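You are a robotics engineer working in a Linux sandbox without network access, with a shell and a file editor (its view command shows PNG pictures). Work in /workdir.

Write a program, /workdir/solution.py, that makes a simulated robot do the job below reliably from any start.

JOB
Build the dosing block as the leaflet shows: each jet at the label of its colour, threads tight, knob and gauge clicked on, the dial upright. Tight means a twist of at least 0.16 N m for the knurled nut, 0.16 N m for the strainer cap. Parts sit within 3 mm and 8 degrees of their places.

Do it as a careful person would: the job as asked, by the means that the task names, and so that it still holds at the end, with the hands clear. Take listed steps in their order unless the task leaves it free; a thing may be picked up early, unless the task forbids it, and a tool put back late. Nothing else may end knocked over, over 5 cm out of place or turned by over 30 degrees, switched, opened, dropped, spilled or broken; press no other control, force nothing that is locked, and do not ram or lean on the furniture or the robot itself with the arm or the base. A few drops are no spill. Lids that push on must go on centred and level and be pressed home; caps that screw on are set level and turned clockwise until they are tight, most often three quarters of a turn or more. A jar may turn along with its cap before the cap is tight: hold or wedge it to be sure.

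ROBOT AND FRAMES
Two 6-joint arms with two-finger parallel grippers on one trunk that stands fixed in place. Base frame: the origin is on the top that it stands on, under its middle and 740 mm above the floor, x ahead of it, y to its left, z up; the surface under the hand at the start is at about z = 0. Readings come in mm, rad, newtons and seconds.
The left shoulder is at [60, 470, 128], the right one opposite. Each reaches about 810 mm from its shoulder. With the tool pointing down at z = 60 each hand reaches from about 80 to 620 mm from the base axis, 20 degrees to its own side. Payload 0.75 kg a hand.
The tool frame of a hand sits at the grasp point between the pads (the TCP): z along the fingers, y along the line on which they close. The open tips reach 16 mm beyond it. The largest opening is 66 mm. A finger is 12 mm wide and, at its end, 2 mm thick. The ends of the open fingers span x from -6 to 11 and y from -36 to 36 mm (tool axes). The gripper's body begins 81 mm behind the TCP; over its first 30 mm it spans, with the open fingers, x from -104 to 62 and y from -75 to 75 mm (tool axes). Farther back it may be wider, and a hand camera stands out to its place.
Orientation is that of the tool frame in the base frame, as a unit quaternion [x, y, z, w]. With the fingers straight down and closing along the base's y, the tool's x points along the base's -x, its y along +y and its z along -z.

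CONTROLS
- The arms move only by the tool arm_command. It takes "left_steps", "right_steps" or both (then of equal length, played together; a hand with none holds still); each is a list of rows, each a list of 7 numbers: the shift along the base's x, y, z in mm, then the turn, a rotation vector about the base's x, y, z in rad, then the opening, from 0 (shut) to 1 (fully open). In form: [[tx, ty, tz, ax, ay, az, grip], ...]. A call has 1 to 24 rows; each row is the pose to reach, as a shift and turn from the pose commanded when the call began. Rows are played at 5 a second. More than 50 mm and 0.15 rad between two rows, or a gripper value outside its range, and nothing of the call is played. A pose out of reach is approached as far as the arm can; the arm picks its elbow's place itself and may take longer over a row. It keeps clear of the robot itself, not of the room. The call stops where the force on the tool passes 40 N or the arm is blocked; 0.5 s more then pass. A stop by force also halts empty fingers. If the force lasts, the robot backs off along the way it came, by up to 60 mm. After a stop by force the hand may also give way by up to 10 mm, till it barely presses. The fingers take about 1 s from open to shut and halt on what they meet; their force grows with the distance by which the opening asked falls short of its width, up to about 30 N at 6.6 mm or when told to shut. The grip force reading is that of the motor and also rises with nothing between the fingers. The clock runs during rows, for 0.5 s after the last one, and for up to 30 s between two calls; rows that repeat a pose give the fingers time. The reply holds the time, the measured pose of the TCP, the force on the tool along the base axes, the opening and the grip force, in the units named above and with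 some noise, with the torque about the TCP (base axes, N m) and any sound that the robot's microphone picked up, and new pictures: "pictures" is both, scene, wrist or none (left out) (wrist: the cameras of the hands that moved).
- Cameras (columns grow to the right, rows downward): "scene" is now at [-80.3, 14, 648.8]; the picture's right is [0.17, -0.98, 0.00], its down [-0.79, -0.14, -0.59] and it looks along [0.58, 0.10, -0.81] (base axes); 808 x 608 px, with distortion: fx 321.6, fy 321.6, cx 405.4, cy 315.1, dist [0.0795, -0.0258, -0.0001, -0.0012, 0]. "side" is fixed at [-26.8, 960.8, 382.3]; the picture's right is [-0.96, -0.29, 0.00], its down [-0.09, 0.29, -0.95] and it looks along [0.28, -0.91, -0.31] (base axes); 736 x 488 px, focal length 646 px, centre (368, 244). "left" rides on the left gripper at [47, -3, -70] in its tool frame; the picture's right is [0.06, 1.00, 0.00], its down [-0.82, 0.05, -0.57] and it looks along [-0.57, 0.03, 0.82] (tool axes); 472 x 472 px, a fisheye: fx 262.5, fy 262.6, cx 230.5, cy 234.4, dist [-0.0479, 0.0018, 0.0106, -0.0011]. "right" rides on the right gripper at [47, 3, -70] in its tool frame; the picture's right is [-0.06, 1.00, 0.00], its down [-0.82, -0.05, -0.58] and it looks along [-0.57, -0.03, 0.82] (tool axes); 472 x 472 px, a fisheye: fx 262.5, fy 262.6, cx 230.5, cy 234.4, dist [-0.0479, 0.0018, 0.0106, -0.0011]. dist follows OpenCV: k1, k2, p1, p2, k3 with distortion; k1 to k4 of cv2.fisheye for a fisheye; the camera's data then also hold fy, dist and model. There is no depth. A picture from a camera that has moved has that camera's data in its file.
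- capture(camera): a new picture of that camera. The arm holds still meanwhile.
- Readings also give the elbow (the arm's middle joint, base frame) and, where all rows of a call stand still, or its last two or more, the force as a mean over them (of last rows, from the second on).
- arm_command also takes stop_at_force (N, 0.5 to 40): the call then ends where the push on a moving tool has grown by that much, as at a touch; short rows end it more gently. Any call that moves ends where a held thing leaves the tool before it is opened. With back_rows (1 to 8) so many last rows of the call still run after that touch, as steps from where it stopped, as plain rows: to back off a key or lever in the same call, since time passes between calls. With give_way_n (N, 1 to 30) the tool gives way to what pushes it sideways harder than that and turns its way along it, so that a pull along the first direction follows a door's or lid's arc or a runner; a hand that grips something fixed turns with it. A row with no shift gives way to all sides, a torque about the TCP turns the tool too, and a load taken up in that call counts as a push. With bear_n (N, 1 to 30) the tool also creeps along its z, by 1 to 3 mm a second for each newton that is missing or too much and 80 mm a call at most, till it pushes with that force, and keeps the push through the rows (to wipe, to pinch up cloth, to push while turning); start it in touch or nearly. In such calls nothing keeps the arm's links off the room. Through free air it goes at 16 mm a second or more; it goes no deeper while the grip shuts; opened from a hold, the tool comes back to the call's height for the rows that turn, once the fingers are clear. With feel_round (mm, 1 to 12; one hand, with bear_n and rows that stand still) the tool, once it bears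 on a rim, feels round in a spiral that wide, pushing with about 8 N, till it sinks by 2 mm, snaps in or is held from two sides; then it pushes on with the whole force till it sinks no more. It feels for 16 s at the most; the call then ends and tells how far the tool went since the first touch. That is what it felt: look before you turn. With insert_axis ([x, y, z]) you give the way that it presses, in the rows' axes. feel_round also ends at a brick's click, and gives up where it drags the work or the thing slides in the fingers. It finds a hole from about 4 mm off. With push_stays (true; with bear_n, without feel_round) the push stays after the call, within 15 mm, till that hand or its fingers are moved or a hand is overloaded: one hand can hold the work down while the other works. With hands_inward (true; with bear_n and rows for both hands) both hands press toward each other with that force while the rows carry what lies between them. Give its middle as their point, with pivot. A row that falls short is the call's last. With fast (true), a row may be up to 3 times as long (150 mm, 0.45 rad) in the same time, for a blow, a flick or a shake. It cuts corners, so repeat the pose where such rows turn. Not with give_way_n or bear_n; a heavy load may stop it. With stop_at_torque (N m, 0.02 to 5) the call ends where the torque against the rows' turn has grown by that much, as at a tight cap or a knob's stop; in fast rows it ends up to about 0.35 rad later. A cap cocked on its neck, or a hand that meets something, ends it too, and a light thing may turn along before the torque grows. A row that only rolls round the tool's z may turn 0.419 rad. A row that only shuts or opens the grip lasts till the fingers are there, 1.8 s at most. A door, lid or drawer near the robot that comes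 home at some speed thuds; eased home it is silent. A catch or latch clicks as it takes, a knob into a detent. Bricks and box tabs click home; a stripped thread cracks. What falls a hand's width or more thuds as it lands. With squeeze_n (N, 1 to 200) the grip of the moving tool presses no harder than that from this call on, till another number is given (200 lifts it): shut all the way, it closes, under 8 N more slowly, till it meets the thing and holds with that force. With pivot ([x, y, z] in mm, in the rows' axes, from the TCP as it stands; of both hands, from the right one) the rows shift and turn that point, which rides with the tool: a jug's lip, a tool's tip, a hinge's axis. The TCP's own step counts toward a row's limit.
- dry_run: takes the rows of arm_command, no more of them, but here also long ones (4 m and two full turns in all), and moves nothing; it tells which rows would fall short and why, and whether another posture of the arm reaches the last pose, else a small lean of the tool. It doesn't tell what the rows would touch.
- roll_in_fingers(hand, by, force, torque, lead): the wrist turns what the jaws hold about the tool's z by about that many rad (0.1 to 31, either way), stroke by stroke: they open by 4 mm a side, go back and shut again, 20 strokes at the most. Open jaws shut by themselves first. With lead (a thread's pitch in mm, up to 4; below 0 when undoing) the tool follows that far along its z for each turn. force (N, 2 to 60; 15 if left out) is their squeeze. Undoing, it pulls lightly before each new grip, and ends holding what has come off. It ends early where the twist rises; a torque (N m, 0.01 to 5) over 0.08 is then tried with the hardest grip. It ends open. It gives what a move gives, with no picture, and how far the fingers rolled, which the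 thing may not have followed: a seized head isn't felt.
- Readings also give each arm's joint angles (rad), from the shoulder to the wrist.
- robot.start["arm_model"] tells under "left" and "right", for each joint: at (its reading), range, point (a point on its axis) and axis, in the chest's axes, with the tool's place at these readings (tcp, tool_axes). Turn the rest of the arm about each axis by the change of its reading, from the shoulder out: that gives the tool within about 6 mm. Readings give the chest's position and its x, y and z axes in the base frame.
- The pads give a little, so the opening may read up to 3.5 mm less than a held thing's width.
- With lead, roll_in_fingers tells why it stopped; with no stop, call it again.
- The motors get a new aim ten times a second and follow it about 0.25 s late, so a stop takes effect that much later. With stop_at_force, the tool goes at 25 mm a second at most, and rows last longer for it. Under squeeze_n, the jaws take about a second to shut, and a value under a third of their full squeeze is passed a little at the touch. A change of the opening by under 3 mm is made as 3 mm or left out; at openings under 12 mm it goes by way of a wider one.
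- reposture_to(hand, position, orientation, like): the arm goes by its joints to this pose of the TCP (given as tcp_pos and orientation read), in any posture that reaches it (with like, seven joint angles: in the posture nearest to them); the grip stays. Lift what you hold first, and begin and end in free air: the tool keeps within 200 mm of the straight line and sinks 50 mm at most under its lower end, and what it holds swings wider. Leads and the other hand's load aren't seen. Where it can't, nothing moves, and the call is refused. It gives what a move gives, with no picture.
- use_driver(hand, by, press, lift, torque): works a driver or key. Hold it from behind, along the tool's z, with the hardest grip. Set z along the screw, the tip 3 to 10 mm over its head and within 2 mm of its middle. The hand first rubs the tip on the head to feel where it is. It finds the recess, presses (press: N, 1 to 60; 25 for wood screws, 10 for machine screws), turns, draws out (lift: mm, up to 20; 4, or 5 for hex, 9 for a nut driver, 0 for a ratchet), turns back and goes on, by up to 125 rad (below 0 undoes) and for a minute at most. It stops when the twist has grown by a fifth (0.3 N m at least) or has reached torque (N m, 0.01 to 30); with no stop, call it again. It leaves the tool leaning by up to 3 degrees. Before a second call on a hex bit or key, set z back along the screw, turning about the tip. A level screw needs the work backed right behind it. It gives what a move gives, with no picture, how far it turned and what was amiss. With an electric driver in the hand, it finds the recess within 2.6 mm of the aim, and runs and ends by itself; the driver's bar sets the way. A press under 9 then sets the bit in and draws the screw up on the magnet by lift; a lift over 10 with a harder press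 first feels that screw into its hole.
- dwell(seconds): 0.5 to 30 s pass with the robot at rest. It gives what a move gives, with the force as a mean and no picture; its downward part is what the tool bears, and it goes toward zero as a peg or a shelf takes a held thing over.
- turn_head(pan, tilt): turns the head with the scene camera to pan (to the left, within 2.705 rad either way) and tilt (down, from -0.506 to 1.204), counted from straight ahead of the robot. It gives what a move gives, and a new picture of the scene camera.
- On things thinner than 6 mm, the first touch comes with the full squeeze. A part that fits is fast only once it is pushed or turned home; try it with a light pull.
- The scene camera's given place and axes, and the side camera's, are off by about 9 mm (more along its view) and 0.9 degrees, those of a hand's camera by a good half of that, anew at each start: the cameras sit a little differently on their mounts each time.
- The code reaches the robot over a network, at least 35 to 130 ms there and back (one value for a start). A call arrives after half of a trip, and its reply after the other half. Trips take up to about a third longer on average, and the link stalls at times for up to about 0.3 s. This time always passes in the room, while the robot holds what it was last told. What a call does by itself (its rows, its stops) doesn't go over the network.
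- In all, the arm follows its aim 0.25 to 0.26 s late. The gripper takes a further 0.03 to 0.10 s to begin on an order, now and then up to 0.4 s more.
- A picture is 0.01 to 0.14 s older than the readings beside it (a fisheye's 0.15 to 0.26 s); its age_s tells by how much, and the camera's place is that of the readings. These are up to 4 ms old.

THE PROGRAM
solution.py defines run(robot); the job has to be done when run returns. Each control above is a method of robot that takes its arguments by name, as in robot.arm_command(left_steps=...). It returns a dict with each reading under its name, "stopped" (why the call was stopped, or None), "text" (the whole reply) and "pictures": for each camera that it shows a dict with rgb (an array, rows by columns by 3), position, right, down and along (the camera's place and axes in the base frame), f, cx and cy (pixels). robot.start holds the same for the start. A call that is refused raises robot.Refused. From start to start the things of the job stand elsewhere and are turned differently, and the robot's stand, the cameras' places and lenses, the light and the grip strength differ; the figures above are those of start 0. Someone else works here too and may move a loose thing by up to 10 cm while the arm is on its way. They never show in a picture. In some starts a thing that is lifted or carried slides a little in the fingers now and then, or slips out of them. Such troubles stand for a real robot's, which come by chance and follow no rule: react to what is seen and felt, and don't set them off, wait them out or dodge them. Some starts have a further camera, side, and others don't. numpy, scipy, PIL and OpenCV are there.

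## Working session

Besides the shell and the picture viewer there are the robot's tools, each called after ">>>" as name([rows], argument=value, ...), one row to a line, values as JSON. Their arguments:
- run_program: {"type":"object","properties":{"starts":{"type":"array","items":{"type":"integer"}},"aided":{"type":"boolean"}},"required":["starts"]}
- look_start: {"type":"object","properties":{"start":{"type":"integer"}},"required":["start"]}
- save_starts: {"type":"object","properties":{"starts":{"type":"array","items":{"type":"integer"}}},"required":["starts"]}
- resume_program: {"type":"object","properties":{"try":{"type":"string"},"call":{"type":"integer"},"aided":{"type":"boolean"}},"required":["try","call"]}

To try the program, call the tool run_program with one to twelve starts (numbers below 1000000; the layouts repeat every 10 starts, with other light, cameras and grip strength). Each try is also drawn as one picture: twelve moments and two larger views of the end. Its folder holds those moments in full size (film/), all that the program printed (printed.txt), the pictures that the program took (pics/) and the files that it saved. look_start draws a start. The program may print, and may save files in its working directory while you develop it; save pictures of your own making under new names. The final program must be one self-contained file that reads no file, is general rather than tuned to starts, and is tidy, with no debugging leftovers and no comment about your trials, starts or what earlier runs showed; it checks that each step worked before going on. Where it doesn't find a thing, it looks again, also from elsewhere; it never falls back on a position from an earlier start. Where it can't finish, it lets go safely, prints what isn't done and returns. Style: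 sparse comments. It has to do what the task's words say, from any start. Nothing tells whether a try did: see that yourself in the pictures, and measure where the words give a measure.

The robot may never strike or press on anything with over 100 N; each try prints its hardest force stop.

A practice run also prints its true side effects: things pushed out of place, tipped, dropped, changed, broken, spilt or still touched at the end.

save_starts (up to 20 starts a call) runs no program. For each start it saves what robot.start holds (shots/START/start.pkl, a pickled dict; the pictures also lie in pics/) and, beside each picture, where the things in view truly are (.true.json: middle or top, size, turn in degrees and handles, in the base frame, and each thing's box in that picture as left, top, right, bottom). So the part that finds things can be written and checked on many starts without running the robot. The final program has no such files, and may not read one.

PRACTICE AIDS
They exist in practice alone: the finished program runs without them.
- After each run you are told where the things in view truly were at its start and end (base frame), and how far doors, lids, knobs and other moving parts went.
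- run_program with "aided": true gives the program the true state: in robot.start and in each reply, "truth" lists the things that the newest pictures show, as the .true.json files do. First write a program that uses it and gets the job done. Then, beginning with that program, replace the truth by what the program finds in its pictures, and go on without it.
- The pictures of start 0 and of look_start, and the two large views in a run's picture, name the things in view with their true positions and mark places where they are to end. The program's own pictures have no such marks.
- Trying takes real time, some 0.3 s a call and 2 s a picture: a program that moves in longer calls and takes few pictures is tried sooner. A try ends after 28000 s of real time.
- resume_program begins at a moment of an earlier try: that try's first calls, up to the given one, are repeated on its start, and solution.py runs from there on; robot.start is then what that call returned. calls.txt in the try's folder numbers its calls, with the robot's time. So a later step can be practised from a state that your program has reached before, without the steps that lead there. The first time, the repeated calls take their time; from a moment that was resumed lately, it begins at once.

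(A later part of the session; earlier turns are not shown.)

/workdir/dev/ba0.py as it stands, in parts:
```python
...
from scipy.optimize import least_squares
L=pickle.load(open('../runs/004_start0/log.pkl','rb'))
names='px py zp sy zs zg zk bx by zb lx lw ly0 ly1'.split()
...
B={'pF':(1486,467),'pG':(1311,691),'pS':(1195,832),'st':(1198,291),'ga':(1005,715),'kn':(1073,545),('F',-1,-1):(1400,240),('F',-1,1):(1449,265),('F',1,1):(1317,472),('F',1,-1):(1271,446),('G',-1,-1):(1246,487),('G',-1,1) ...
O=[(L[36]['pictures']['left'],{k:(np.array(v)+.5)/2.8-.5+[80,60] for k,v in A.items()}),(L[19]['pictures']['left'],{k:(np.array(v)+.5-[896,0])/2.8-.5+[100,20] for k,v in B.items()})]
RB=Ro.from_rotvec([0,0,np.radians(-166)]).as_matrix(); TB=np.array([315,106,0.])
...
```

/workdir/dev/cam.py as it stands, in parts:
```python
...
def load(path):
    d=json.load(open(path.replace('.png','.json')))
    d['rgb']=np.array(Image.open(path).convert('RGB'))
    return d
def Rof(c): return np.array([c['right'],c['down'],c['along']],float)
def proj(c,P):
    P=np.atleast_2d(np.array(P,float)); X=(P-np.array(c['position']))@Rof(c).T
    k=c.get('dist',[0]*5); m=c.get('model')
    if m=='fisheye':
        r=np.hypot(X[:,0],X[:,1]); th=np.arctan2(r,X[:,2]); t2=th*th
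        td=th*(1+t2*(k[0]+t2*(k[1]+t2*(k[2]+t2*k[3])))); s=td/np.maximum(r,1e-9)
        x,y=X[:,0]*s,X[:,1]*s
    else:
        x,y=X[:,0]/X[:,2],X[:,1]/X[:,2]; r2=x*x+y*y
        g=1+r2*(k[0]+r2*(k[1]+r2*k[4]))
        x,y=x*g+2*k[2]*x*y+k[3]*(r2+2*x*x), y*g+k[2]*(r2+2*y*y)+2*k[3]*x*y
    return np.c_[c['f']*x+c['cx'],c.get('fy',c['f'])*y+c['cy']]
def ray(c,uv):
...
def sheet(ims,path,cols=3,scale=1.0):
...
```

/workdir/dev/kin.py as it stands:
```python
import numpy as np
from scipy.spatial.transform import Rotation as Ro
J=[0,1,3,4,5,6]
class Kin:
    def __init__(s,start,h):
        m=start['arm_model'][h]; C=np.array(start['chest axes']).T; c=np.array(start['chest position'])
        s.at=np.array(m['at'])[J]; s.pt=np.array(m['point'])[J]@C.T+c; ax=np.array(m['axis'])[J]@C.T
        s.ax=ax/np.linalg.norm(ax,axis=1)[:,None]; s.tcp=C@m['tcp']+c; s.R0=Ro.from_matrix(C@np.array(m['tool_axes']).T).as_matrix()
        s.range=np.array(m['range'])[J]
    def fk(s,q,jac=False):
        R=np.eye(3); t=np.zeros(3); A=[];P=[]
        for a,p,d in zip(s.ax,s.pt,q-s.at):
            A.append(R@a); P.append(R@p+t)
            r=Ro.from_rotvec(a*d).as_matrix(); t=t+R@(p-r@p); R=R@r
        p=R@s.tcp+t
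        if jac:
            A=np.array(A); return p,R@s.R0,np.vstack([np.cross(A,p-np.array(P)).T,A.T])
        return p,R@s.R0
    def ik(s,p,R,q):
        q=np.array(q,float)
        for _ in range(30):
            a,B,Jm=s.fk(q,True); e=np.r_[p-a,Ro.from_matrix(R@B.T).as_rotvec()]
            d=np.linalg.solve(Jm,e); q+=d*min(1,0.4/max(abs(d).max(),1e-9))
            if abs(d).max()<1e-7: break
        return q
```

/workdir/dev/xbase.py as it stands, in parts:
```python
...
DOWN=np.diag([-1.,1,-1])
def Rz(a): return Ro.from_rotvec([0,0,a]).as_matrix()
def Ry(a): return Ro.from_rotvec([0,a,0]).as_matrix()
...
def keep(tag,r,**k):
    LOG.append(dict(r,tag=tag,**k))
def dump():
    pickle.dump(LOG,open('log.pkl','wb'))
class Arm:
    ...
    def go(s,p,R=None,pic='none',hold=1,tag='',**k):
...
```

```bash
cd /workdir/dev; cat > ba1.py <<'EOF'
import pickle,numpy as np,sys
from cam import *
from scipy.spatial.transform import Rotation as Ro
from scipy.optimize import least_squares
from scipy.ndimage import map_coordinates as mc
np.set_printoptions(suppress=True,linewidth=200,precision=2)
L=pickle.load(open('../runs/004_start0/log.pkl','rb'))
G0=dict(px=75,py=36.6,zp=53.2,ri=10.5,ro=15,sx=75,sy=-36,zs=42,rsi=10.5,rso=15,zg=39.7,rgi=5.5,rgo=11,bx=111,by=65,zb=27.2,zl=27.2,lx=75,lw=31,ly0=-2,ly1=11.2,zd=33,rd=12,qx=125,qy=78)
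N=list(G0)
RB=Ro.from_rotvec([0,0,np.radians(-166)]).as_matrix(); TB=np.array([315,106,0.])
LUM=np.ones(3)/3
def model(g):
    g=dict(zip(N,g)); out=[]
    def circ(nm,x,y,z,r,w,n=28):
        a=np.arange(n)*2*np.pi/n; c,s=np.cos(a),np.sin(a)
        out.append((nm,np.c_[x+r*c,y+r*s,z+0*a],np.c_[c,s,0*a],np.c_[-s,c,0*a],w))
    def rect(nm,x0,x1,y0,y1,z,w,nx,ny):
        for p,q,n,o in(((x0,y0),(x1,y0),nx,(0,-1)),((x1,y0),(x1,y1),ny,(1,0)),((x1,y1),(x0,y1),nx,(0,1)),((x0,y1),(x0,y0),ny,(-1,0))):
            t=np.linspace(0,1,n+2)[1:-1,None]; P=np.array(p)*(1-t)+np.array(q)*t
            out.append((nm,np.c_[P,np.full(n,z)],np.tile([*o,0.],(n,1)),np.tile([-o[1],o[0],0.],(n,1)),w))
    for i,w in zip((-1,0,1),([.5,-.6,.1],[.6,.1,-.7],[-.7,.35,.35])):
        circ('ri',i*g['px'],g['py'],g['zp'],g['ri'],LUM); circ('ro',i*g['px'],g['py'],g['zp'],g['ro'],-LUM)
        rect('lab',i*g['lx']-g['lw'],i*g['lx']+g['lw'],g['ly0'],g['ly1'],g['zl'],np.array(w),14,4)
    circ('rsi',-g['sx'],g['sy'],g['zs'],g['rsi'],LUM); circ('rso',-g['sx'],g['sy'],g['zs'],g['rso'],-LUM)
    circ('rgi',g['sx'],g['sy'],g['zg'],g['rgi'],np.array([.7,.3,-.2]),16); circ('rgo',g['sx'],g['sy'],g['zg'],g['rgo'],np.array([-.7,-.2,.3]))
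    circ('rd',0,g['sy'],g['zd'],g['rd'],np.array([-.7,-.2,.3]))
    rect('body',-g['bx'],g['bx'],-g['by'],g['by'],g['zb'],None,30,18)
    rect('plate',-g['qx'],g['qx'],-g['qy'],g['qy'],3,None,30,18)
    return out
def flat(g):
    m=model(g); return [np.concatenate([e[i] for e in m])@RB.T for i in(1,2,3)],m
def moved(c,x):
    R=Rof(c)@Ro.from_rotvec(x[3:]).as_matrix().T
    return dict(c,position=c['position']+x[:3],right=R[0],down=R[1],along=R[2])
def measure(c,g,reach):
    (P,O,T),m=flat(g); P=P+TB; uv=proj(c,P); t=proj(c,P+T*.1)-uv; n=np.c_[t[:,1],-t[:,0]]; n/=np.linalg.norm(n,axis=1)[:,None]
    n*=np.sign(((proj(c,P+O*.1)-uv)*n).sum(1))[:,None]
    s=np.arange(-reach-1,reach+1.01,.25); X=uv[:,None]+n[:,None]*s[None,:,None]
    im=c['sm']; pr=np.stack([mc(im[...,k],[X[...,1],X[...,0]],order=1) for k in range(3)],-1)
    d=pr[:,6:]-pr[:,:-6]; s=s[3:-3]
    W=np.concatenate([np.tile(e[4] if e[4] is not None else [np.nan]*3,(len(e[1]),1)) for e in m]); nm=np.concatenate([[e[0]]*len(e[1]) for e in m])
    r=np.where(np.isnan(W[:,:1]),np.linalg.norm(d,axis=2)/1.7,(d*np.nan_to_num(W)[:,None]).sum(2))
    k=(r*np.exp(-.5*(s/reach)**2)).argmax(1); i=np.arange(len(k)); kk=np.clip(k,1,len(s)-2)
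    a,b,cc=r[i,kk-1],r[i,kk],r[i,kk+1]; off=s[kk]+.25*np.clip(.5*(a-cc)/np.minimum(a-2*b+cc,-1e-6),-1,1)
    ok=(b>8)&(k==kk)&(mc(c['free'],[uv[:,1],uv[:,0]],order=0)>0)
    # plate hidden by body
    Pl=(P-TB)@RB; C=(c['position']-TB)@RB; h=Pl+(C-Pl)*((27-Pl[:,2])/(C[2]-Pl[:,2]))[:,None]
    ok&=~((nm=='plate')&(abs(h[:,0])<115)&(abs(h[:,1])<69))
    return uv+n*off[:,None],n,ok,nm
ims=np.array([r['pictures']['left']['rgb'] for r in L if 'left' in r.get('pictures',{})])
dark=(np.percentile(ims.max(3),90,axis=0)<75); free=cv2.erode((~dark).astype('u1'),np.ones((9,9),'u1'),borderValue=0)
def blobs(c):
    im=c['rgb'].astype(float); out={}
    (P,_,_),m=flat(list(G0.values()))
    for i,f in zip((-1,0,1),(im[...,1]-np.maximum(im[...,0],im[...,2]),im[...,2]-im[...,0]-40,im[...,0]-im[...,1]-50)):
        out[i]=cv2.distanceTransform((f<25).astype('u1'),cv2.DIST_L2,3)
    return out
V=[]
g=np.array(list(G0.values()),float)
for i,r in enumerate(L):
    if r['tag']!='block' or not r['pictures']: continue
    c=dict(r['pictures']['left'],free=free); c['sm']=cv2.GaussianBlur(c['rgb'].astype('f4'),(0,0),.7)
    x=np.array([11,3,7,.04,.03,-.065])
    for reach in (14,14,10,7,5,3,2,2):
        uv,n,ok,nm=measure(moved(c,x),g,reach); P=flat(g)[0][0]+TB
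        if reach>8: ok&=np.isin(nm,['lab','rd','rgo','ri','rsi'])
        x=least_squares(lambda x:np.r_[((proj(moved(c,x),P[ok])-uv[ok])*n[ok]).sum(1),(x-[11,3,7,.04,.03,-.065])*[.1,.1,.1,20,20,20]],x,loss='cauchy',f_scale=reach/4,x_scale=[1,1,1,.005,.005,.005]).x
    V.append([i,c,x])
fix=[N.index('qx')]
for it in range(6):
    H=np.zeros((len(g),len(g))); bb=np.zeros(len(g)); per=[]; st={}
    P=flat(g)[0][0]+TB; dP=[flat(g+.01*e)[0][0]+TB for e in np.eye(len(g))]
    for v in V:
        i,c,x=v; cm=moved(c,x); uv,n,ok,nm=measure(cm,g,2)
        f=lambda c,P:((proj(c,P[ok])-uv[ok])*n[ok]).sum(1)
        r=f(cm,P); w=1/(1+(r/.4)**2)
        A=np.array([(f(cm,p)-r)/.01 for p in dP]).T; B=np.array([(f(moved(c,x+e*1e-4),P)-r)/1e-4 for e in np.eye(6)]).T
        Bi=np.linalg.inv(B.T@(B*w[:,None])); AB=A.T@(B*w[:,None]); H+=A.T@(A*w[:,None])-AB@Bi@AB.T; bb+=A.T@(w*r)-AB@Bi@B.T@(w*r)
        per.append((Bi,AB,B.T@(w*r),ok.sum(),np.median(abs(r))))
        for k in set(nm): st.setdefault(k,[]).extend(r[nm[ok]==k])
    H+=np.eye(len(g))*.01; k=N.index('px'); H[k,k]+=1e8
    dg=-np.linalg.solve(H,bb); g+=dg
    for v,(Bi,AB,br,_,_) in zip(V,per): v[2]=v[2]-Bi@(br+AB.T@dg)
print(dict(zip(N,np.round(g,1).tolist()))); print({str(k):(len(v),round(float(np.median(np.abs(v))),2)) for k,v in st.items()})
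for (i,c,x),p in zip(V,per): print(i,np.round(L[i]['cp']),x*[1,1,1,57.3,57.3,57.3],p[3],round(p[4],2))
pickle.dump([(i,moved({k:v for k,v in c.items() if k not in('sm','free','rgb')},x),p[4]) for (i,c,x),p in zip(V,per)],open('poses4.pkl','wb'))
EOF
python3 ba1.py
```

```text
{'px': 75.0, 'py': 36.0, 'zp': 54.9, 'ri': 10.5, 'ro': 14.5, 'sx': 75.1, 'sy': -36.0, 'zs': 44.6, 'rsi': 10.5, 'rso': 14.6, 'zg': 40.5, 'rgi': 5.6, 'rgo': 10.7, 'bx': 111.9, 'by': 65.8, 'zb': 25.8, 'zl': 27.9, 'lx': 75.1, 'lw': 31.0, 'ly0': -3.2, 'ly1': 11.2, 'zd': 33.5, 'rd': 11.0, 'qx': 124.3, 'qy': 77.5}
{'lab': (3039, 0.18), 'ri': (2177, 0.23), 'rgo': (838, 0.22), 'ro': (1500, 0.17), 'rd': (796, 0.16), 'rsi': (744, 0.25), 'plate': (869, 0.18), 'rgi': (510, 0.33), 'body': (2492, 0.22), 'rso': (597, 0.19)}
6 [315. 106. 190.] [ 5.89  6.75  5.62  3.29  1.91 -3.43] 529 0.18
7 [375. 120. 125.] [ 5.3   7.35  6.04  3.05  2.28 -3.55] 319 0.2
8 [315. 106. 125.] [ 6.05  7.45  5.87  3.14  1.98 -3.55] 431 0.2
9 [250.  90. 125.] [ 7.2   7.47  5.31  3.4   1.54 -3.56] 464 0.24
10 [315. 106. 190.] [ 9.14  8.47  7.13  3.17  1.85 -3.56] 482 0.19
11 [375. 120. 125.] [ 7.89  7.48  7.12  3.24  2.16 -3.65] 450 0.19
12 [315. 106. 125.] [ 8.53  7.74  6.84  3.35  1.78 -3.66] 418 0.21
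13 [250.  90. 125.] [ 9.63  7.78  6.48  3.53  1.34 -3.69] 332 0.24
14 [315. 106. 190.] [10.28  6.07  6.86  3.35  1.44 -3.58] 460 0.17
15 [375. 120. 125.] [10.01  5.71  6.73  3.27  1.87 -3.68] 377 0.24
16 [315. 106. 125.] [11.36  5.38  6.47  3.49  1.7  -3.76] 377 0.19
17 [250.  90. 125.] [11.68  5.53  6.66  3.62  1.17 -3.75] 420 0.2
18 [315. 106. 190.] [10.49  3.25  5.14  3.22  1.27 -3.56] 513 0.19
19 [375. 120. 125.] [10.03  3.28  4.53  3.06  1.71 -3.61] 447 0.2
20 [315. 106. 125.] [10.92  3.01  5.02  3.31  1.36 -3.69] 435 0.2
21 [250.  90. 125.] [11.82  2.91  5.37  3.59  0.95 -3.72] 345 0.19
22 [315. 106. 190.] [11.09  6.01  6.52  3.34  1.53 -3.59] 469 0.17
23 [375. 120. 125.] [ 9.79  5.65  6.71  3.27  1.9  -3.65] 376 0.24
24 [315. 106. 125.] [11.23  5.76  6.4   3.4   1.67 -3.72] 383 0.21
25 [250.  90. 125.] [12.    5.89  6.73  3.6   1.14 -3.74] 420 0.19
26 [315. 106. 190.] [ 4.64  4.09  3.23  3.21  1.87 -3.44] 477 0.15
27 [375. 120. 125.] [ 2.39  5.23  3.64  2.79  1.87 -3.54] 346 0.24
28 [315. 106. 125.] [ 4.19  5.41  3.26  2.86  1.85 -3.51] 359 0.21
29 [250.  90. 125.] [ 5.45  5.46  2.64  3.09  1.48 -3.59] 359 0.21
30 [315. 106. 190.] [ 5.    1.74  1.08  3.05  1.72 -3.49] 500 0.18
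31 [375. 120. 125.] [ 3.48  2.39  1.84  2.71  1.91 -3.53] 499 0.2
32 [315. 106. 125.] [ 4.21  2.68  1.36  2.83  1.61 -3.59] 435 0.19
33 [250.  90. 125.] [ 5.63  2.66  1.35  3.09  1.31 -3.62] 407 0.22
35 [315. 106. 160.] [11.83  6.47  6.91  0.65  2.04 -4.16] 506 0.18
36 [315. 106. 120.] [12.21  7.11  6.66  0.37  2.32 -4.2 ] 438 0.19
37 [315. 106. 160.] [13.05  1.86  9.03  2.11  3.34 -2.93] 321 0.16
38 [315. 106. 120.] [13.36  0.88  9.63  2.08  3.4  -2.83] 296 0.18
39 [315. 106. 130.] [ 10.47  64.36   4.45 -20.22   2.05  -5.65] 172 0.75
```

```bash
cd /workdir/dev; cat > km.py <<'EOF'
import pickle,numpy as np
from cam import *
from kin import *
from scipy.optimize import least_squares
np.set_printoptions(suppress=True,linewidth=200,precision=2)
L=pickle.load(open('../runs/004_start0/log.pkl','rb')); V=[v for v in pickle.load(open('poses4.pkl','rb')) if v[2]<.3]
K=Kin(L[0],'left')
D=[]
for i,c,_ in V:
    r=L[i]; p=np.array(r['left_tcp_pos']); R=Ro.from_quat(r['left_orientation']).as_matrix(); c0=r['pictures']['left']
    q=np.array(r['left_joint angles'])[J]; qp=np.array(L[i-1]['left_joint angles'])[J]
    D.append((q,c0['position'],Rof(c0),c['position'],Rof(c),np.sign(q-qp)*(abs(q-qp)>.015),R,p))
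print('cam in tool',np.array([d[6].T@(d[1]-d[7]) for d in D]).std(0), D[0][6].T@(D[0][1]-D[0][7]))
def pred(x,d,use):
    q,p,R,_,_,s,Rt,pt=d
    a,A,Jm=K.fk(q,True); grav=-Jm[2]/400
    dq=x[:6]+use[0]*x[12:18]*grav+use[1]*x[18:24]*s
    b,B=K.fk(q+dq/1000); dR=B@A.T
    pc=b+dR@(p+Rt@x[6:9]-a); Rc=R@(dR@Ro.from_rotvec(Rt@x[9:12]/1000).as_matrix()).T
    return pc+x[24:27],Rc@Ro.from_rotvec(use[2]*x[27:30]/1000).as_matrix().T
def res(x,use,reg=True):
    o=[]
    for d in D:
        p,R=pred(x,d,use); o.append(np.r_[p-d[3],Ro.from_matrix(R.T@d[4]).as_rotvec()*200])
    return np.r_[np.ravel(o),x*.01] if reg else np.array(o)
for use in((0,0,0),(1,0,0),(1,1,0),(1,1,1)):
    o=least_squares(res,np.zeros(30),args=(use,)); e=res(o.x,use,False)
    print(use,'rms',e.std(0)*[1,1,1,57.3/200,57.3/200,57.3/200]); print('  off',o.x[:6],'cam',o.x[6:12],'\n  grav',o.x[12:18],'lash',o.x[18:24],'blk',o.x[24:])
EOF
python3 km.py
```

```text
cam in tool [0.68 0.62 0.2 ] [ 47.76  -1.95 -69.8 ]
(0, 0, 0) rms [0.32 0.34 0.26 0.09 0.09 0.04]
  off [ -4.65   2.93   0.58 -12.15  57.15 -30.25] cam [ 1.66  1.81 -8.73  0.12  4.8  35.56] 
  grav [-0.  0.  0.  0. -0.  0.] lash [-0. -0.  0. -0. -0. -0.] blk [ 8.49 -3.16 -3.54  0.    0.    0.  ]
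(1, 0, 0) rms [0.32 0.34 0.21 0.09 0.08 0.04]
  off [ -4.8   12.08   1.52 -12.01  57.03 -30.82] cam [ 1.67  1.79 -8.36  0.13  4.9  35.19] 
  grav [-0.   -8.42 -0.61 11.03  5.32 -0.06] lash [ 0.  0. -0. -0. -0.  0.] blk [ 8.52 -3.29 -3.11  0.    0.    0.  ]
(1, 1, 0) rms [0.32 0.33 0.21 0.09 0.08 0.04]
  off [ -4.44  11.77  -0.38 -12.06  56.75 -31.33] cam [ 1.66  1.74 -8.49  0.15  4.88 34.31] 
  grav [ 0.   -7.14  0.73  7.67  3.81  0.03] lash [-0.12 -0.13 -0.02 -0.94 -0.18  0.05] blk [ 8.48 -2.95 -3.02  0.    0.    0.  ]
(1, 1, 1) rms [0.32 0.33 0.21 0.09 0.08 0.03]
  off [ -3.62  12.5   -1.52 -10.87  56.02 -31.93] cam [ 1.66  1.67 -8.54  0.15  4.86 35.26] 
  grav [-0.   -8.46  1.59  8.64  1.94  0.02] lash [-0.11 -0.03  0.08 -0.76 -0.17  0.02] blk [ 8.83 -2.58 -3.49  2.45 -0.02  2.15]
```

```bash
cd /workdir && cat dev/xbase.py > solution.py; cat >> solution.py <<'EOF'
def run(robot):
    keep('start',robot.start)
    L=Arm(robot,'left'); R=Arm(robot,'right')
    L.R=DOWN; R.R=DOWN
    L.go([300,300,200],DOWN)
    L.go([315,106,150],DOWN,'wrist',3,'block')
    L.go([315,106,150],Rz(-1.2)@Ry(-0.3)@DOWN,'wrist',3,'block')
    L.go([315,200,150],Rz(-1.5)@Ry(-0.5)@DOWN,'wrist',3,'block')
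    L.go([315,170,85],Rz(-1.3)@Ry(-0.4)@DOWN,'wrist',3,'block')
    L.go([330,355,160],DOWN,'wrist',3,'parts')
    for yaw in (0,-1.2):
      for p in ([390,355,65],[305,372,55],[170,300,85]):
        L.go(p,Rz(yaw)@DOWN,'wrist',3,'parts')
    L.go([300,300,120],DOWN)
    L.go([375,355,62],Ry(-0.6)@DOWN,'wrist',3,'parts')
    L.go([290,372,55],Ry(-0.6)@DOWN,'wrist',3,'parts')
    L.go([250,420,120],Rz(1.2)@DOWN)
    L.go([222,440,65],Rz(1.5)@Ry(-0.6)@DOWN,'wrist',3,'parts')
    L.go([250,420,120],DOWN)
    L.go([250,200,250],DOWN)
    for g in (1,.75,.5,.25,0,1):
        L.g=g; L.go([150,170,100],DOWN,'wrist',8,'fing')
    L.go([300,350,200],DOWN)
    R.go([300,-150,200],DOWN,'wrist',3,'parts')
    R.go([280,0,170],Rz(1.0)@DOWN,'wrist',3,'block')
    R.go([280,20,150],Rz(.3)@DOWN,'wrist',3,'block')
    for p in ([390,-175,85],[315,-160,85],[220,-170,80],[130,-200,95]):
        R.go(p,DOWN,'wrist',3,'parts')
    R.go([200,-120,120],DOWN)
    R.go([280,-115,60],Ry(-.6)@DOWN,'wrist',3,'parts')
    R.go([280,-115,120],DOWN)
    R.go([150,-290,120],Rz(1.4)@DOWN)
    R.go([140,-270,65],Rz(1.4)@Ry(-.6)@DOWN,'wrist',3,'parts')
    R.go([150,-290,200],DOWN)
    dump()
EOF
```

```text
(no output)
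```

>>> run_program(starts=[0])

```text
start 0: the program ran to its end; ended at 93 s after 39 calls; force stops 0; side effects: none; picture: runs/005_start0/film.png
truly, at the start (base frame, mm): dosing block middle [315.0, 106.0, 30.0], turned -166.0 degrees; check valve middle [405.0, 417.0, 17.0], turned -90.0 degrees; green jet middle [330.0, 293.0, 13.0], turned -90.0 degrees; hose tail middle [223.0, 487.0, 22.0], turned 121.0 degrees; check valve middle [405.0, 355.0, 17.0], turned -90.0 degrees; blue jet middle [292.0, 442.0, 13.0], turned 66.0 degrees; hose tail middle [161.0, 328.0, 22.0], turned 124.0 degrees; check valve middle [405.0, 293.0, 17.0], turned -90.0 degrees; red jet middle [318.0, 372.0, 13.0], turned 178.0 degrees; hose tail middle [170.0, 262.0, 22.0], turned 39.0 degrees; mesh strainer middle [330.0, -115.0, 24.0], turned -90.0 degrees; knurled nut middle [405.0, -107.0, 23.0], turned -90.0 degrees; knurled nut middle [405.0, -175.0, 23.0], turned -90.0 degrees; knurled nut middle [405.0, -243.0, 23.0], turned -90.0 degrees; strainer cap middle [337.0, -205.0, 26.0], turned -4.0 degrees; flow knob middle [227.0, -142.0, 15.0], turned 34.0 degrees
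truly, at the end (base frame, mm): dosing block middle [315.0, 106.0, 30.0], turned -166.0 degrees; check valve middle [405.0, 417.0, 17.0], turned -90.0 degrees; green jet middle [330.0, 293.0, 13.0], turned -90.0 degrees; hose tail middle [223.0, 487.0, 22.0], turned 121.0 degrees; check valve middle [405.0, 355.0, 17.0], turned -90.0 degrees; blue jet middle [292.0, 442.0, 13.0], turned 66.0 degrees; hose tail middle [161.0, 328.0, 22.0], turned 124.0 degrees; check valve middle [405.0, 293.0, 17.0], turned -90.0 degrees; red jet middle [318.0, 372.0, 13.0], turned 178.0 degrees; hose tail middle [170.0, 262.0, 22.0], turned 39.0 degrees; mesh strainer middle [330.0, -115.0, 24.0], turned -90.0 degrees; knurled nut middle [405.0, -107.0, 23.0], turned -90.0 degrees; knurled nut middle [405.0, -175.0, 23.0], turned -90.0 degrees; knurled nut middle [405.0, -243.0, 23.0], turned -90.0 degrees; strainer cap middle [337.0, -205.0, 26.0], turned -4.0 degrees; flow knob middle [227.0, -142.0, 15.0], turned 34.0 degrees

l parts [390. 355.  65.] err [-4.6  1.8 -1. ] [0.36 0.73 0.1 ] [-6.3, 2.2, -0.6] 
l parts [305. 372.  55.] err [-2.2  2.2 -0.7] [0.52 1.17 0.1 ] [7.2, -1.7, -1.8] 
l parts [170. 300.  85.] err [-1.3  0.1  1.5] [0.45 0.25 0.2 ] [3.7, -4.8, -1.6] 
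l  [300. 300. 120.] err [-3.5  2.1  0.3] [ 0.69  0.57 -0.57] [-5.7, 4.1, -2.2] 
l parts [375. 355.  62.] err [-1.2 -0.1  3.4] [0.33 0.05 0.1 ] [0.9, -1.1, 4.2] 
l parts [290. 372.  55.] err [-1.2 -0.9  0.3] [0.4  0.41 0.25] [6.3, -3.3, -1.5] 
l  [250. 420. 120.] err [-3.7  1.1  0.2] [ 0.31  0.77 -0.52] [-3.5, 1.2, -2.9] 
l parts [222. 440.  65.] err [-0.7 -0.7  2.6] [0.04 0.22 0.05] [-0.9, 0.3, 1.6] 
l  [250. 420. 120.] err [-3.9  0.7 -0.4] [ 0.34  0.34 -0.11] [-4.0, -0.1, -3.4] 
l  [250. 200. 250.] err [-1.8  0.8 -2.5] [ 0.57  0.34 -0.11] [-2.9, 5.7, -4.9] 
l fing [150. 170. 100.] err [-0.9  1.   2.2] [ 0.34 -0.   -0.  ] [0.4, -1.2, 3.4] 
l fing [150. 170. 100.] err [-1.   1.4  0.5] [ 0.57  0.11 -0.  ] [-0.1, 1.6, 0.0] 
l fing [150. 170. 100.] err [-1.1  1.7  0.3] [ 0.69  0.11 -0.  ] [-0.8, -0.4, 0.9] 
l fing [150. 170. 100.] err [-1.2  1.9  0. ] [ 0.69  0.11 -0.  ] [0.4, -0.9, 1.5] 
l fing [150. 170. 100.] err [-1.1  1.8  0. ] [ 0.8   0.23 -0.  ] [0.0, 2.6, 0.8] 
l fing [150. 170. 100.] err [-1.1  1.9 -0.1] [ 0.8   0.23 -0.  ] [-1.0, 2.6, 0.6] 
l  [300. 350. 200.] err [-2.9  1.4  1. ] [0.46 0.46 0.23] [-4.9, 2.0, -3.3] 
r parts [ 300. -150.  200.] err [ 0.1 -1.4 -3.1] [-0.46  0.34  0.11] [-4.8, -7.7, -3.1] 
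r block [280.   0. 170.] err [ 0.2 -1.7 -3.1] [-0.73  0.38 -0.07] [0.4, 2.0, 1.4] 
r block [280.  20. 150.] err [ 0.4 -2.4 -3.3] [-0.75  0.35  0.06] [-5.7, -14.8, -2.8] 
r parts [ 390. -175.   85.] err [-1.3 -2.7 -8.8] [-1.15  1.15 -0.34] [10.2, 8.7, -0.7] 
r parts [ 315. -160.   85.] err [ 1.2 -2.1 -5.3] [-1.26  0.8  -0.11] [6.8, 8.6, -0.4] 
r parts [ 220. -170.   80.] err [ 0.9 -4.2 -2.3] [-1.26  0.34 -0.11] [4.5, 7.9, -0.5] 
r parts [ 130. -200.   95.] err [ 2.6 -0.5  0.3] [-0.69 -0.34 -0.11] [2.3, 6.2, -1.4] 
r  [ 200. -120.  120.] err [-0.2 -6.4 -1.7] [-0.57 -0.23 -0.23] [-2.9, -7.5, -2.5] 
r parts [ 280. -115.   60.] err [ 0.2 -2.3  2.4] [-0.22  0.08 -0.07] [1.0, 1.3, 4.4] 
r  [ 280. -115.  120.] err [-1.8 -2.1 -0.8] [-0.34  0.23  0.11] [-5.7, -8.0, -2.0] 
r  [ 150. -290.  120.] err [ 1.  -0.4  1.8] [-0.06  0.25 -0.76] [3.7, 6.0, 0.8] 
r parts [ 140. -270.   65.] err [-0.9 -0.3  3.6] [-0.56  0.12  0.22] [2.4, 3.5, 2.8] 
r  [ 150. -290.  200.] err [-0.5 -2.6 -0.3] [-0.57 -0.23  0.11] [-1.8, -3.9, -5.3]
```

```bash
cd /workdir/dev; python3 -c "
import pickle,numpy as np
from cam import *
L=pickle.load(open('../runs/005_start0/log.pkl','rb'))
I=[i for i,r in enumerate(L) if r['tag'] in('parts','fing','block') and r['pictures']]
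print([(i,L[i]['tag']) for i in I])
def g(i): return L[i]['pictures'][L[i]['hand']]['rgb']
sheet([g(i)[:330][::-1,::-1] for i in (5,7,8,14,15,17,24,31,32,33,35,38)],'../pics/t.png',4)
"
```

```text
[(2, 'block'), (3, 'block'), (4, 'block'), (5, 'block'), (6, 'parts'), (7, 'parts'), (8, 'parts'), (9, 'parts'), (10, 'parts'), (11, 'parts'), (12, 'parts'), (14, 'parts'), (15, 'parts'), (17, 'parts'), (20, 'fing'), (21, 'fing'), (22, 'fing'), (23, 'fing'), (24, 'fing'), (25, 'fing'), (27, 'parts'), (28, 'block'), (29, 'block'), (30, 'parts'), (31, 'parts'), (32, 'parts'), (33, 'parts'), (35, 'parts'), (38, 'parts')]
```

View /workdir/pics/t.png

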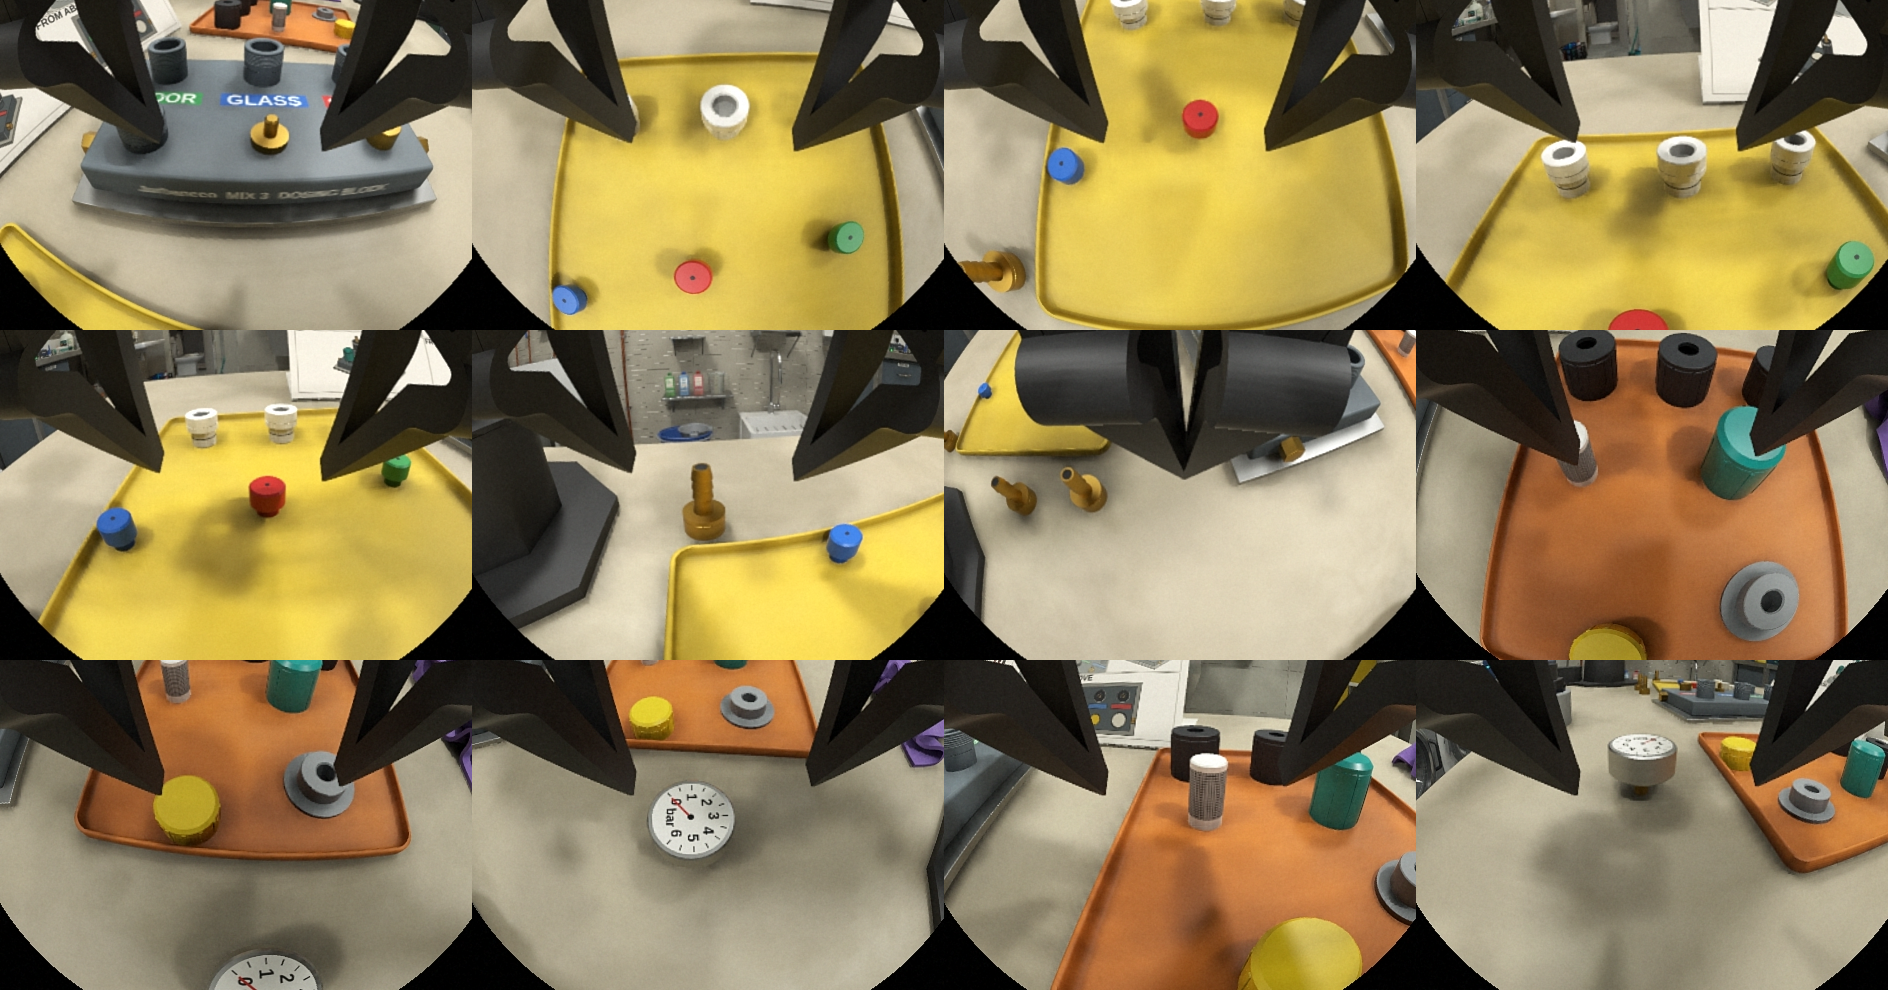

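```bash
cd /workdir/dev; python3 -c "
import pickle,numpy as np
from cam import *
L=pickle.load(open('../runs/005_start0/log.pkl','rb'))
def g(i): return L[i]['pictures'][L[i]['hand']]
def crop(i,u,v,h=45):
    # u,v in the upright 330-high crop
    c=g(i); uu,vv=471-u,329-v
    d=ray(c,[uu,vv])[0]; r=np.cross(d,[0,0,1.]); r/=np.linalg.norm(r); dn=np.cross(d,r)
    a,b=np.meshgrid(np.linspace(-h,h,440)/262,np.linspace(-h,h,440)/262)
    p=proj(c,c['position']+d+a.reshape(-1,1)*r+b.reshape(-1,1)*dn)
    return cv2.remap(c['rgb'],p[:,0].reshape(440,440).astype('f4'),p[:,1].reshape(440,440).astype('f4'),cv2.INTER_CUBIC)
sheet([crop(14,265,166,38),crop(15,267,166,30),crop(17,232,172),crop(5,269,135,30),crop(35,263,130),crop(38,226,103),crop(33,219,158,50),crop(31,270,38)],'../pics/t.png',4)
"
```

```text
(no output)
```

View /workdir/pics/t.png

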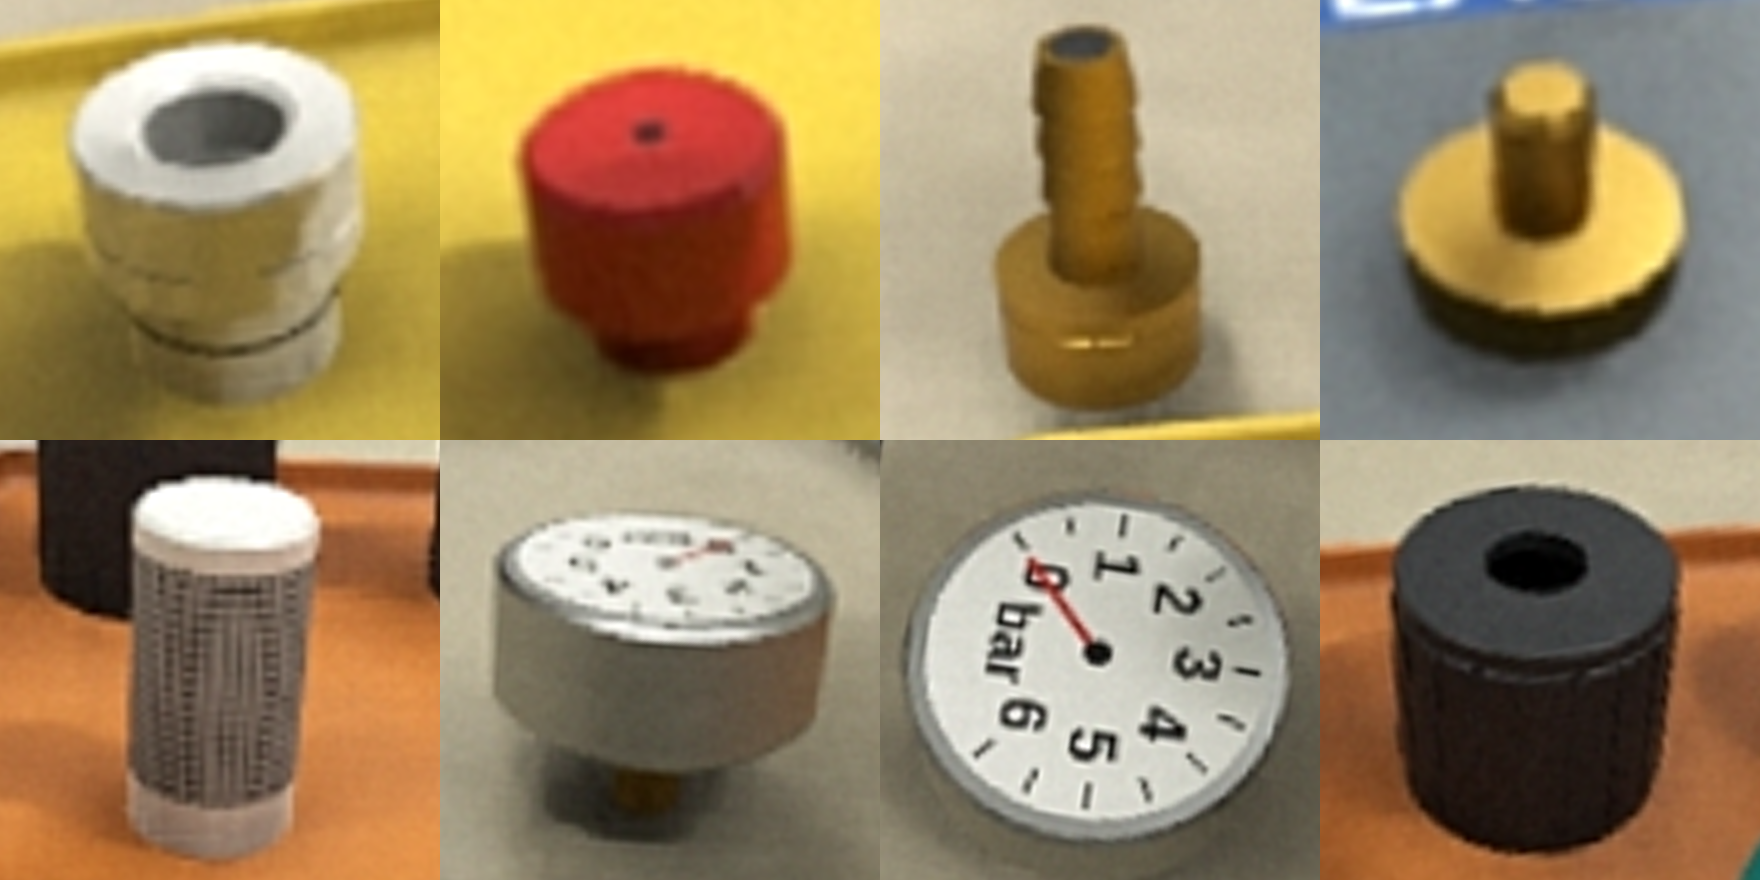

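```bash
cd /workdir/dev; cat > stiff.py <<'EOF'
import pickle,numpy as np
from kin import *
from scipy.optimize import least_squares
np.set_printoptions(suppress=True,linewidth=200,precision=2)
L=pickle.load(open('../runs/005_start0/log.pkl','rb'))
print([k for k in L[2] if 'mean' in k or 'allow' in k])
for h in('left','right'):
    K=Kin(L[0],h); rs=[r for r in L[1:] if r['hand']==h]
    Q=np.array([r[h+'_joint angles'] for r in rs])[:,J]
    Q=np.array([K.ik(np.array(r[h+'_tcp_pos']),K.fk(q)[1],q) for r,q in zip(rs,Q)])
    T=np.array([K.fk(q,True)[2].T@np.r_[np.array(r.get(h+'_mean force',r[h+'_ft_force']))/1000,r[h+'_wrist_torque']] for q,r in zip(Q,rs)])
    def E(x): return np.array([q-K.ik(r['cp']+x[:3],r['cR']@Ro.from_rotvec(x[3:6]/1000).as_matrix(),q) for q,r in zip(Q,rs)])*1000
    o=least_squares(lambda x:np.r_[(E(x)-T*x[6:12]-x[12:18]).ravel(),x[12:]*.1],np.r_[np.zeros(6),np.ones(6)*10,np.zeros(6)],max_nfev=8)
    e=E(o.x); print(h,'cmd off',o.x[:6],'mrad/Nm',o.x[6:12],'bias',o.x[12:],'res',(e-T*o.x[6:12]-o.x[12:]).std(0))
    print(' err range',e.min(0),e.max(0),'\n tau range',T.min(0),T.max(0))
    if h=='left':
        for i in range(1,12): print(np.round((Q[i]-Q[i-1])*1000).astype(int),e[i],T[i])
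EOF
python3 stiff.py
```

```text
['left_mean force', 'right_mean force', "left joints allow a turn about the tool's z of"]
left cmd off [-1.51 -0.29  1.66  0.51  1.43  1.04] mrad/Nm [ 9.86  3.91  2.53  5.26 -1.25  8.82] bias [-1.27  5.84  0.31 -1.96  7.36 -0.25] res [3.07 6.85 3.47 2.96 3.37 4.67]
 err range [ -8.7   -6.1  -12.35  -9.35  -2.11  -7.71] [ 5.9  24.22 10.67  6.65 13.72 11.79] 
 tau range [-0.48 -1.08 -2.77 -0.18 -1.83 -0.06] [0.23 1.18 2.63 0.2  1.49 0.11]
[ 346  517 -456    2  -52  342] [-1.32  5.41  9.04 -2.23  1.03 -3.16] [0.12 0.77 2.63 0.06 1.49 0.  ]
[  -30  -161   273    84  -385 -1260] [ 3.86 24.22 -2.92 -9.35  7.21  8.33] [-0.1   0.11 -2.77 -0.03 -1.83 -0.04]
[-319 -260  354  389  -90 -815] [-5.5  14.13 -4.89 -4.46 12.03  0.86] [-0.48  0.23 -2.11  0.11 -1.37 -0.06]
[ 149  131   41 -160 -237  374] [-8.7  -6.1   3.55  2.73  8.43 -7.25] [-0.03 -1.03 -1.03  0.2  -0.09  0.07]
[-358 -191  -87 -310  627 1142] [-1.73 21.65 -1.15  0.52  8.97 -4.56] [ 0.01  1.18  0.71  0.1  -0.5   0.03]
[ -65  272    9    0 -293  -60] [ 1.3  -3.61 10.67  0.48  9.31  3.85] [-0.11  0.45  2.28  0.04  1.46  0.07]
[  37 -215  311    0  -93   35] [-7.31 15.52 -5.4   0.26  9.31 -6.51] [-0.11 -0.04 -1.99  0.06 -1.08  0.03]
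[ 622 -285  137    0  137  622] [-4.6   4.55 -1.34 -0.51  6.35 -2.63] [-0.08 -0.23 -2.08  0.03 -1.46  0.02]
[ -661   506  -451    -4   -50 -1855] [-2.52  2.    7.72 -0.47  3.7   3.48] [ 0.14  0.47  2.3  -0.03  1.1  -0.02]
[  41 -223  315    0  -86   39] [-7.54 12.67 -3.91 -0.5  10.61 -3.65] [-0.05  0.   -1.93 -0.15 -1.15 -0.05]
[ 624 -280  133    2  137  622] [-1.78  5.52 -3.61 -0.16  6.09  1.08] [-0.06 -0.28 -2.02  0.04 -1.38  0.01]
right cmd off [-0.33 -0.6   5.16 -0.28  0.78  1.45] mrad/Nm [ 9.93 -4.36  3.28  8.25 -2.23 24.98] bias [-1.55 10.77 11.07 -3.84 -8.4  -0.24] res [3.11 9.29 4.45 3.62 4.42 2.25]
 err range [ -7.56  -3.53  -4.55  -8.75 -18.18  -4.99] [ 4.79 29.2  28.92  2.24  1.89  4.47] 
 tau range [-0.15 -1.38 -3.36 -0.27 -2.21 -0.04] [0.29 1.61 3.78 0.18 3.15 0.07]
```

```bash
cd /workdir/dev; cat > stiff.py <<'EOF'
import pickle,numpy as np
from kin import *
from scipy.optimize import least_squares
np.set_printoptions(suppress=True,linewidth=200,precision=2)
L=pickle.load(open('../runs/004_start0/log.pkl','rb'))
h='left';K=Kin(L[0],h); D=np.diag([-1.,1,-1]); R0=Ro.from_quat(L[0]['left_orientation']).as_matrix()
rs=[r for r in L[1:37] if 'left_mean force' in r['text']]
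def mf(r): return np.array(eval(r['text'].split('left_mean force: ')[1].split('\n')[0]))
Q=np.array([r[h+'_joint angles'] for r in rs])[:,J]
F=np.array([mf(r) for r in rs]); M=np.array([r[h+'_wrist_torque'] for r in rs]); Js=[K.fk(q,True)[2] for q in Q]
def E(x): return np.array([q-K.ik(r['cp']+x[:3],r['cR']@R0.T@D@Ro.from_rotvec(x[3:6]/1000).as_matrix(),q) for q,r in zip(Q,rs)])*1000
E0=E(np.zeros(6)); dE=np.array([E(e)-E0 for e in np.eye(6)])
for mode in('pinv','full','three'):
    def pred(x):
        e=E0+np.tensordot(x[:6],dE,1); o=[]
        for ei,Jm in zip(e,Js):
            tau=x[6:12]*(ei-x[12:18]+x[18:24]*Jm[2]/400)/1000
            Jv=Jm[:3]/1000
            if mode=='pinv': f=np.linalg.pinv(Jv.T)@tau
            elif mode=='full': f=np.linalg.solve(np.vstack([Jv,Jm[3:]]).T,tau)[:3]
            else: f=np.linalg.solve(Jv[:,:3].T,tau[:3])
            o.append(f)
        return np.array(o)
    o=least_squares(lambda x:np.r_[(pred(x)-F).ravel(),x[:6]*.1,x[12:]*.03,x[6:12]*.001],np.r_[np.zeros(6),np.ones(6)*50,np.zeros(12)])
    print(mode,(pred(o.x)-F).std(0),'cmd',o.x[:6],'K',o.x[6:12],'\n bias',o.x[12:18],'grav',o.x[18:])
e=E0+np.tensordot(o.x[:6],dE,1)
for i in range(4,14):
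    print(e[i],Js[i][:3].T@F[i]/1000,Js[i][3:].T@M[i])
EOF
python3 stiff.py
```

```text
pinv [2.22 2.95 1.83] cmd [ 5.44  8.61 16.13  1.33 -5.57  0.08] K [ -8.19  79.94 307.42  31.36 183.11 -53.58] 
 bias [ -1.04  19.05   5.74 -22.51 -47.31  -0.23] grav [-0.   -5.28 32.66 17.34 24.72 -0.  ]
full [1.67 1.83 1.45] cmd [ 2.76 -1.78 15.91 -0.74 -2.95  5.15] K [ 55.56 125.32  25.77 629.65  26.91  41.24] 
 bias [ 52.88  34.23  32.57  -5.42 -20.08 -57.24] grav [ -0.   -18.82  75.19  19.82 -67.87  -0.  ]
three [2.51 3.27 2.82] cmd [ 5.72  6.03 14.51 -0.75 -4.09 -0.  ] K [  3.31  59.34 105.73   0.    -0.     0.  ] 
 bias [-3.2  60.11 -1.58  0.    0.   -0.  ] grav [  0.   -27.21  48.11   0.     0.     0.  ]
[ 20.52  43.83  14.98  -2.36 -18.58  16.27] [-0.06 -0.39 -3.37 -0.05 -2.5  -0.  ] [-0.01  0.22  0.22 -0.05  0.22  0.01]
[ 21.37  15.86  22.57  -3.51 -23.86  22.46] [-0.15 -1.36 -0.78 -0.07  0.06  0.  ] [-0.01  0.25  0.25 -0.09  0.25  0.01]
[ 22.52  44.12  19.76  -2.09 -25.66  14.8 ] [ 0.19 -0.28 -3.17  0.06 -2.23 -0.  ] [ 0.03  0.17  0.17 -0.01  0.17 -0.03]
[ 19.22  44.57  16.78  -0.63 -28.97  16.8 ] [-0.   -0.04 -3.1  -0.02 -2.22 -0.  ] [ 0.04  0.21  0.21 -0.05  0.21 -0.04]
[ 16.49  15.7   31.29  -1.09 -25.39  20.23] [ 0.11  0.93  2.96  0.05  1.86 -0.  ] [-0.02 -0.17 -0.17 -0.11 -0.17  0.02]
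[ 18.29  13.63  22.19  -0.97 -22.22  21.19] [-0.12 -1.3  -0.85 -0.05 -0.03  0.  ] [ 0.02  0.19  0.19 -0.05  0.19 -0.02]
[ 18.49  45.64  12.47   0.94 -21.51  14.02] [ 0.01 -0.2  -3.14  0.   -2.25  0.  ] [ 0.01  0.22  0.22  0.01  0.22 -0.01]
[ 18.    41.99  13.4    3.27 -20.1   14.94] [ 0.09 -0.14 -3.    0.04 -2.1   0.  ] [ 0.02  0.17  0.17  0.05  0.17 -0.02]
[ 21.65  10.57  44.88  -3.4  -39.87  29.44] [ 0.05  0.81  2.8   0.01  1.79 -0.  ] [-0.03 -0.19 -0.19  0.08 -0.19  0.03]
[ 20.9   16.63  26.5   -2.84 -27.89  24.5 ] [ 0.18 -0.73  0.28  0.07  0.59 -0.  ] [ 0.02  0.2   0.2  -0.14  0.2  -0.02]
```

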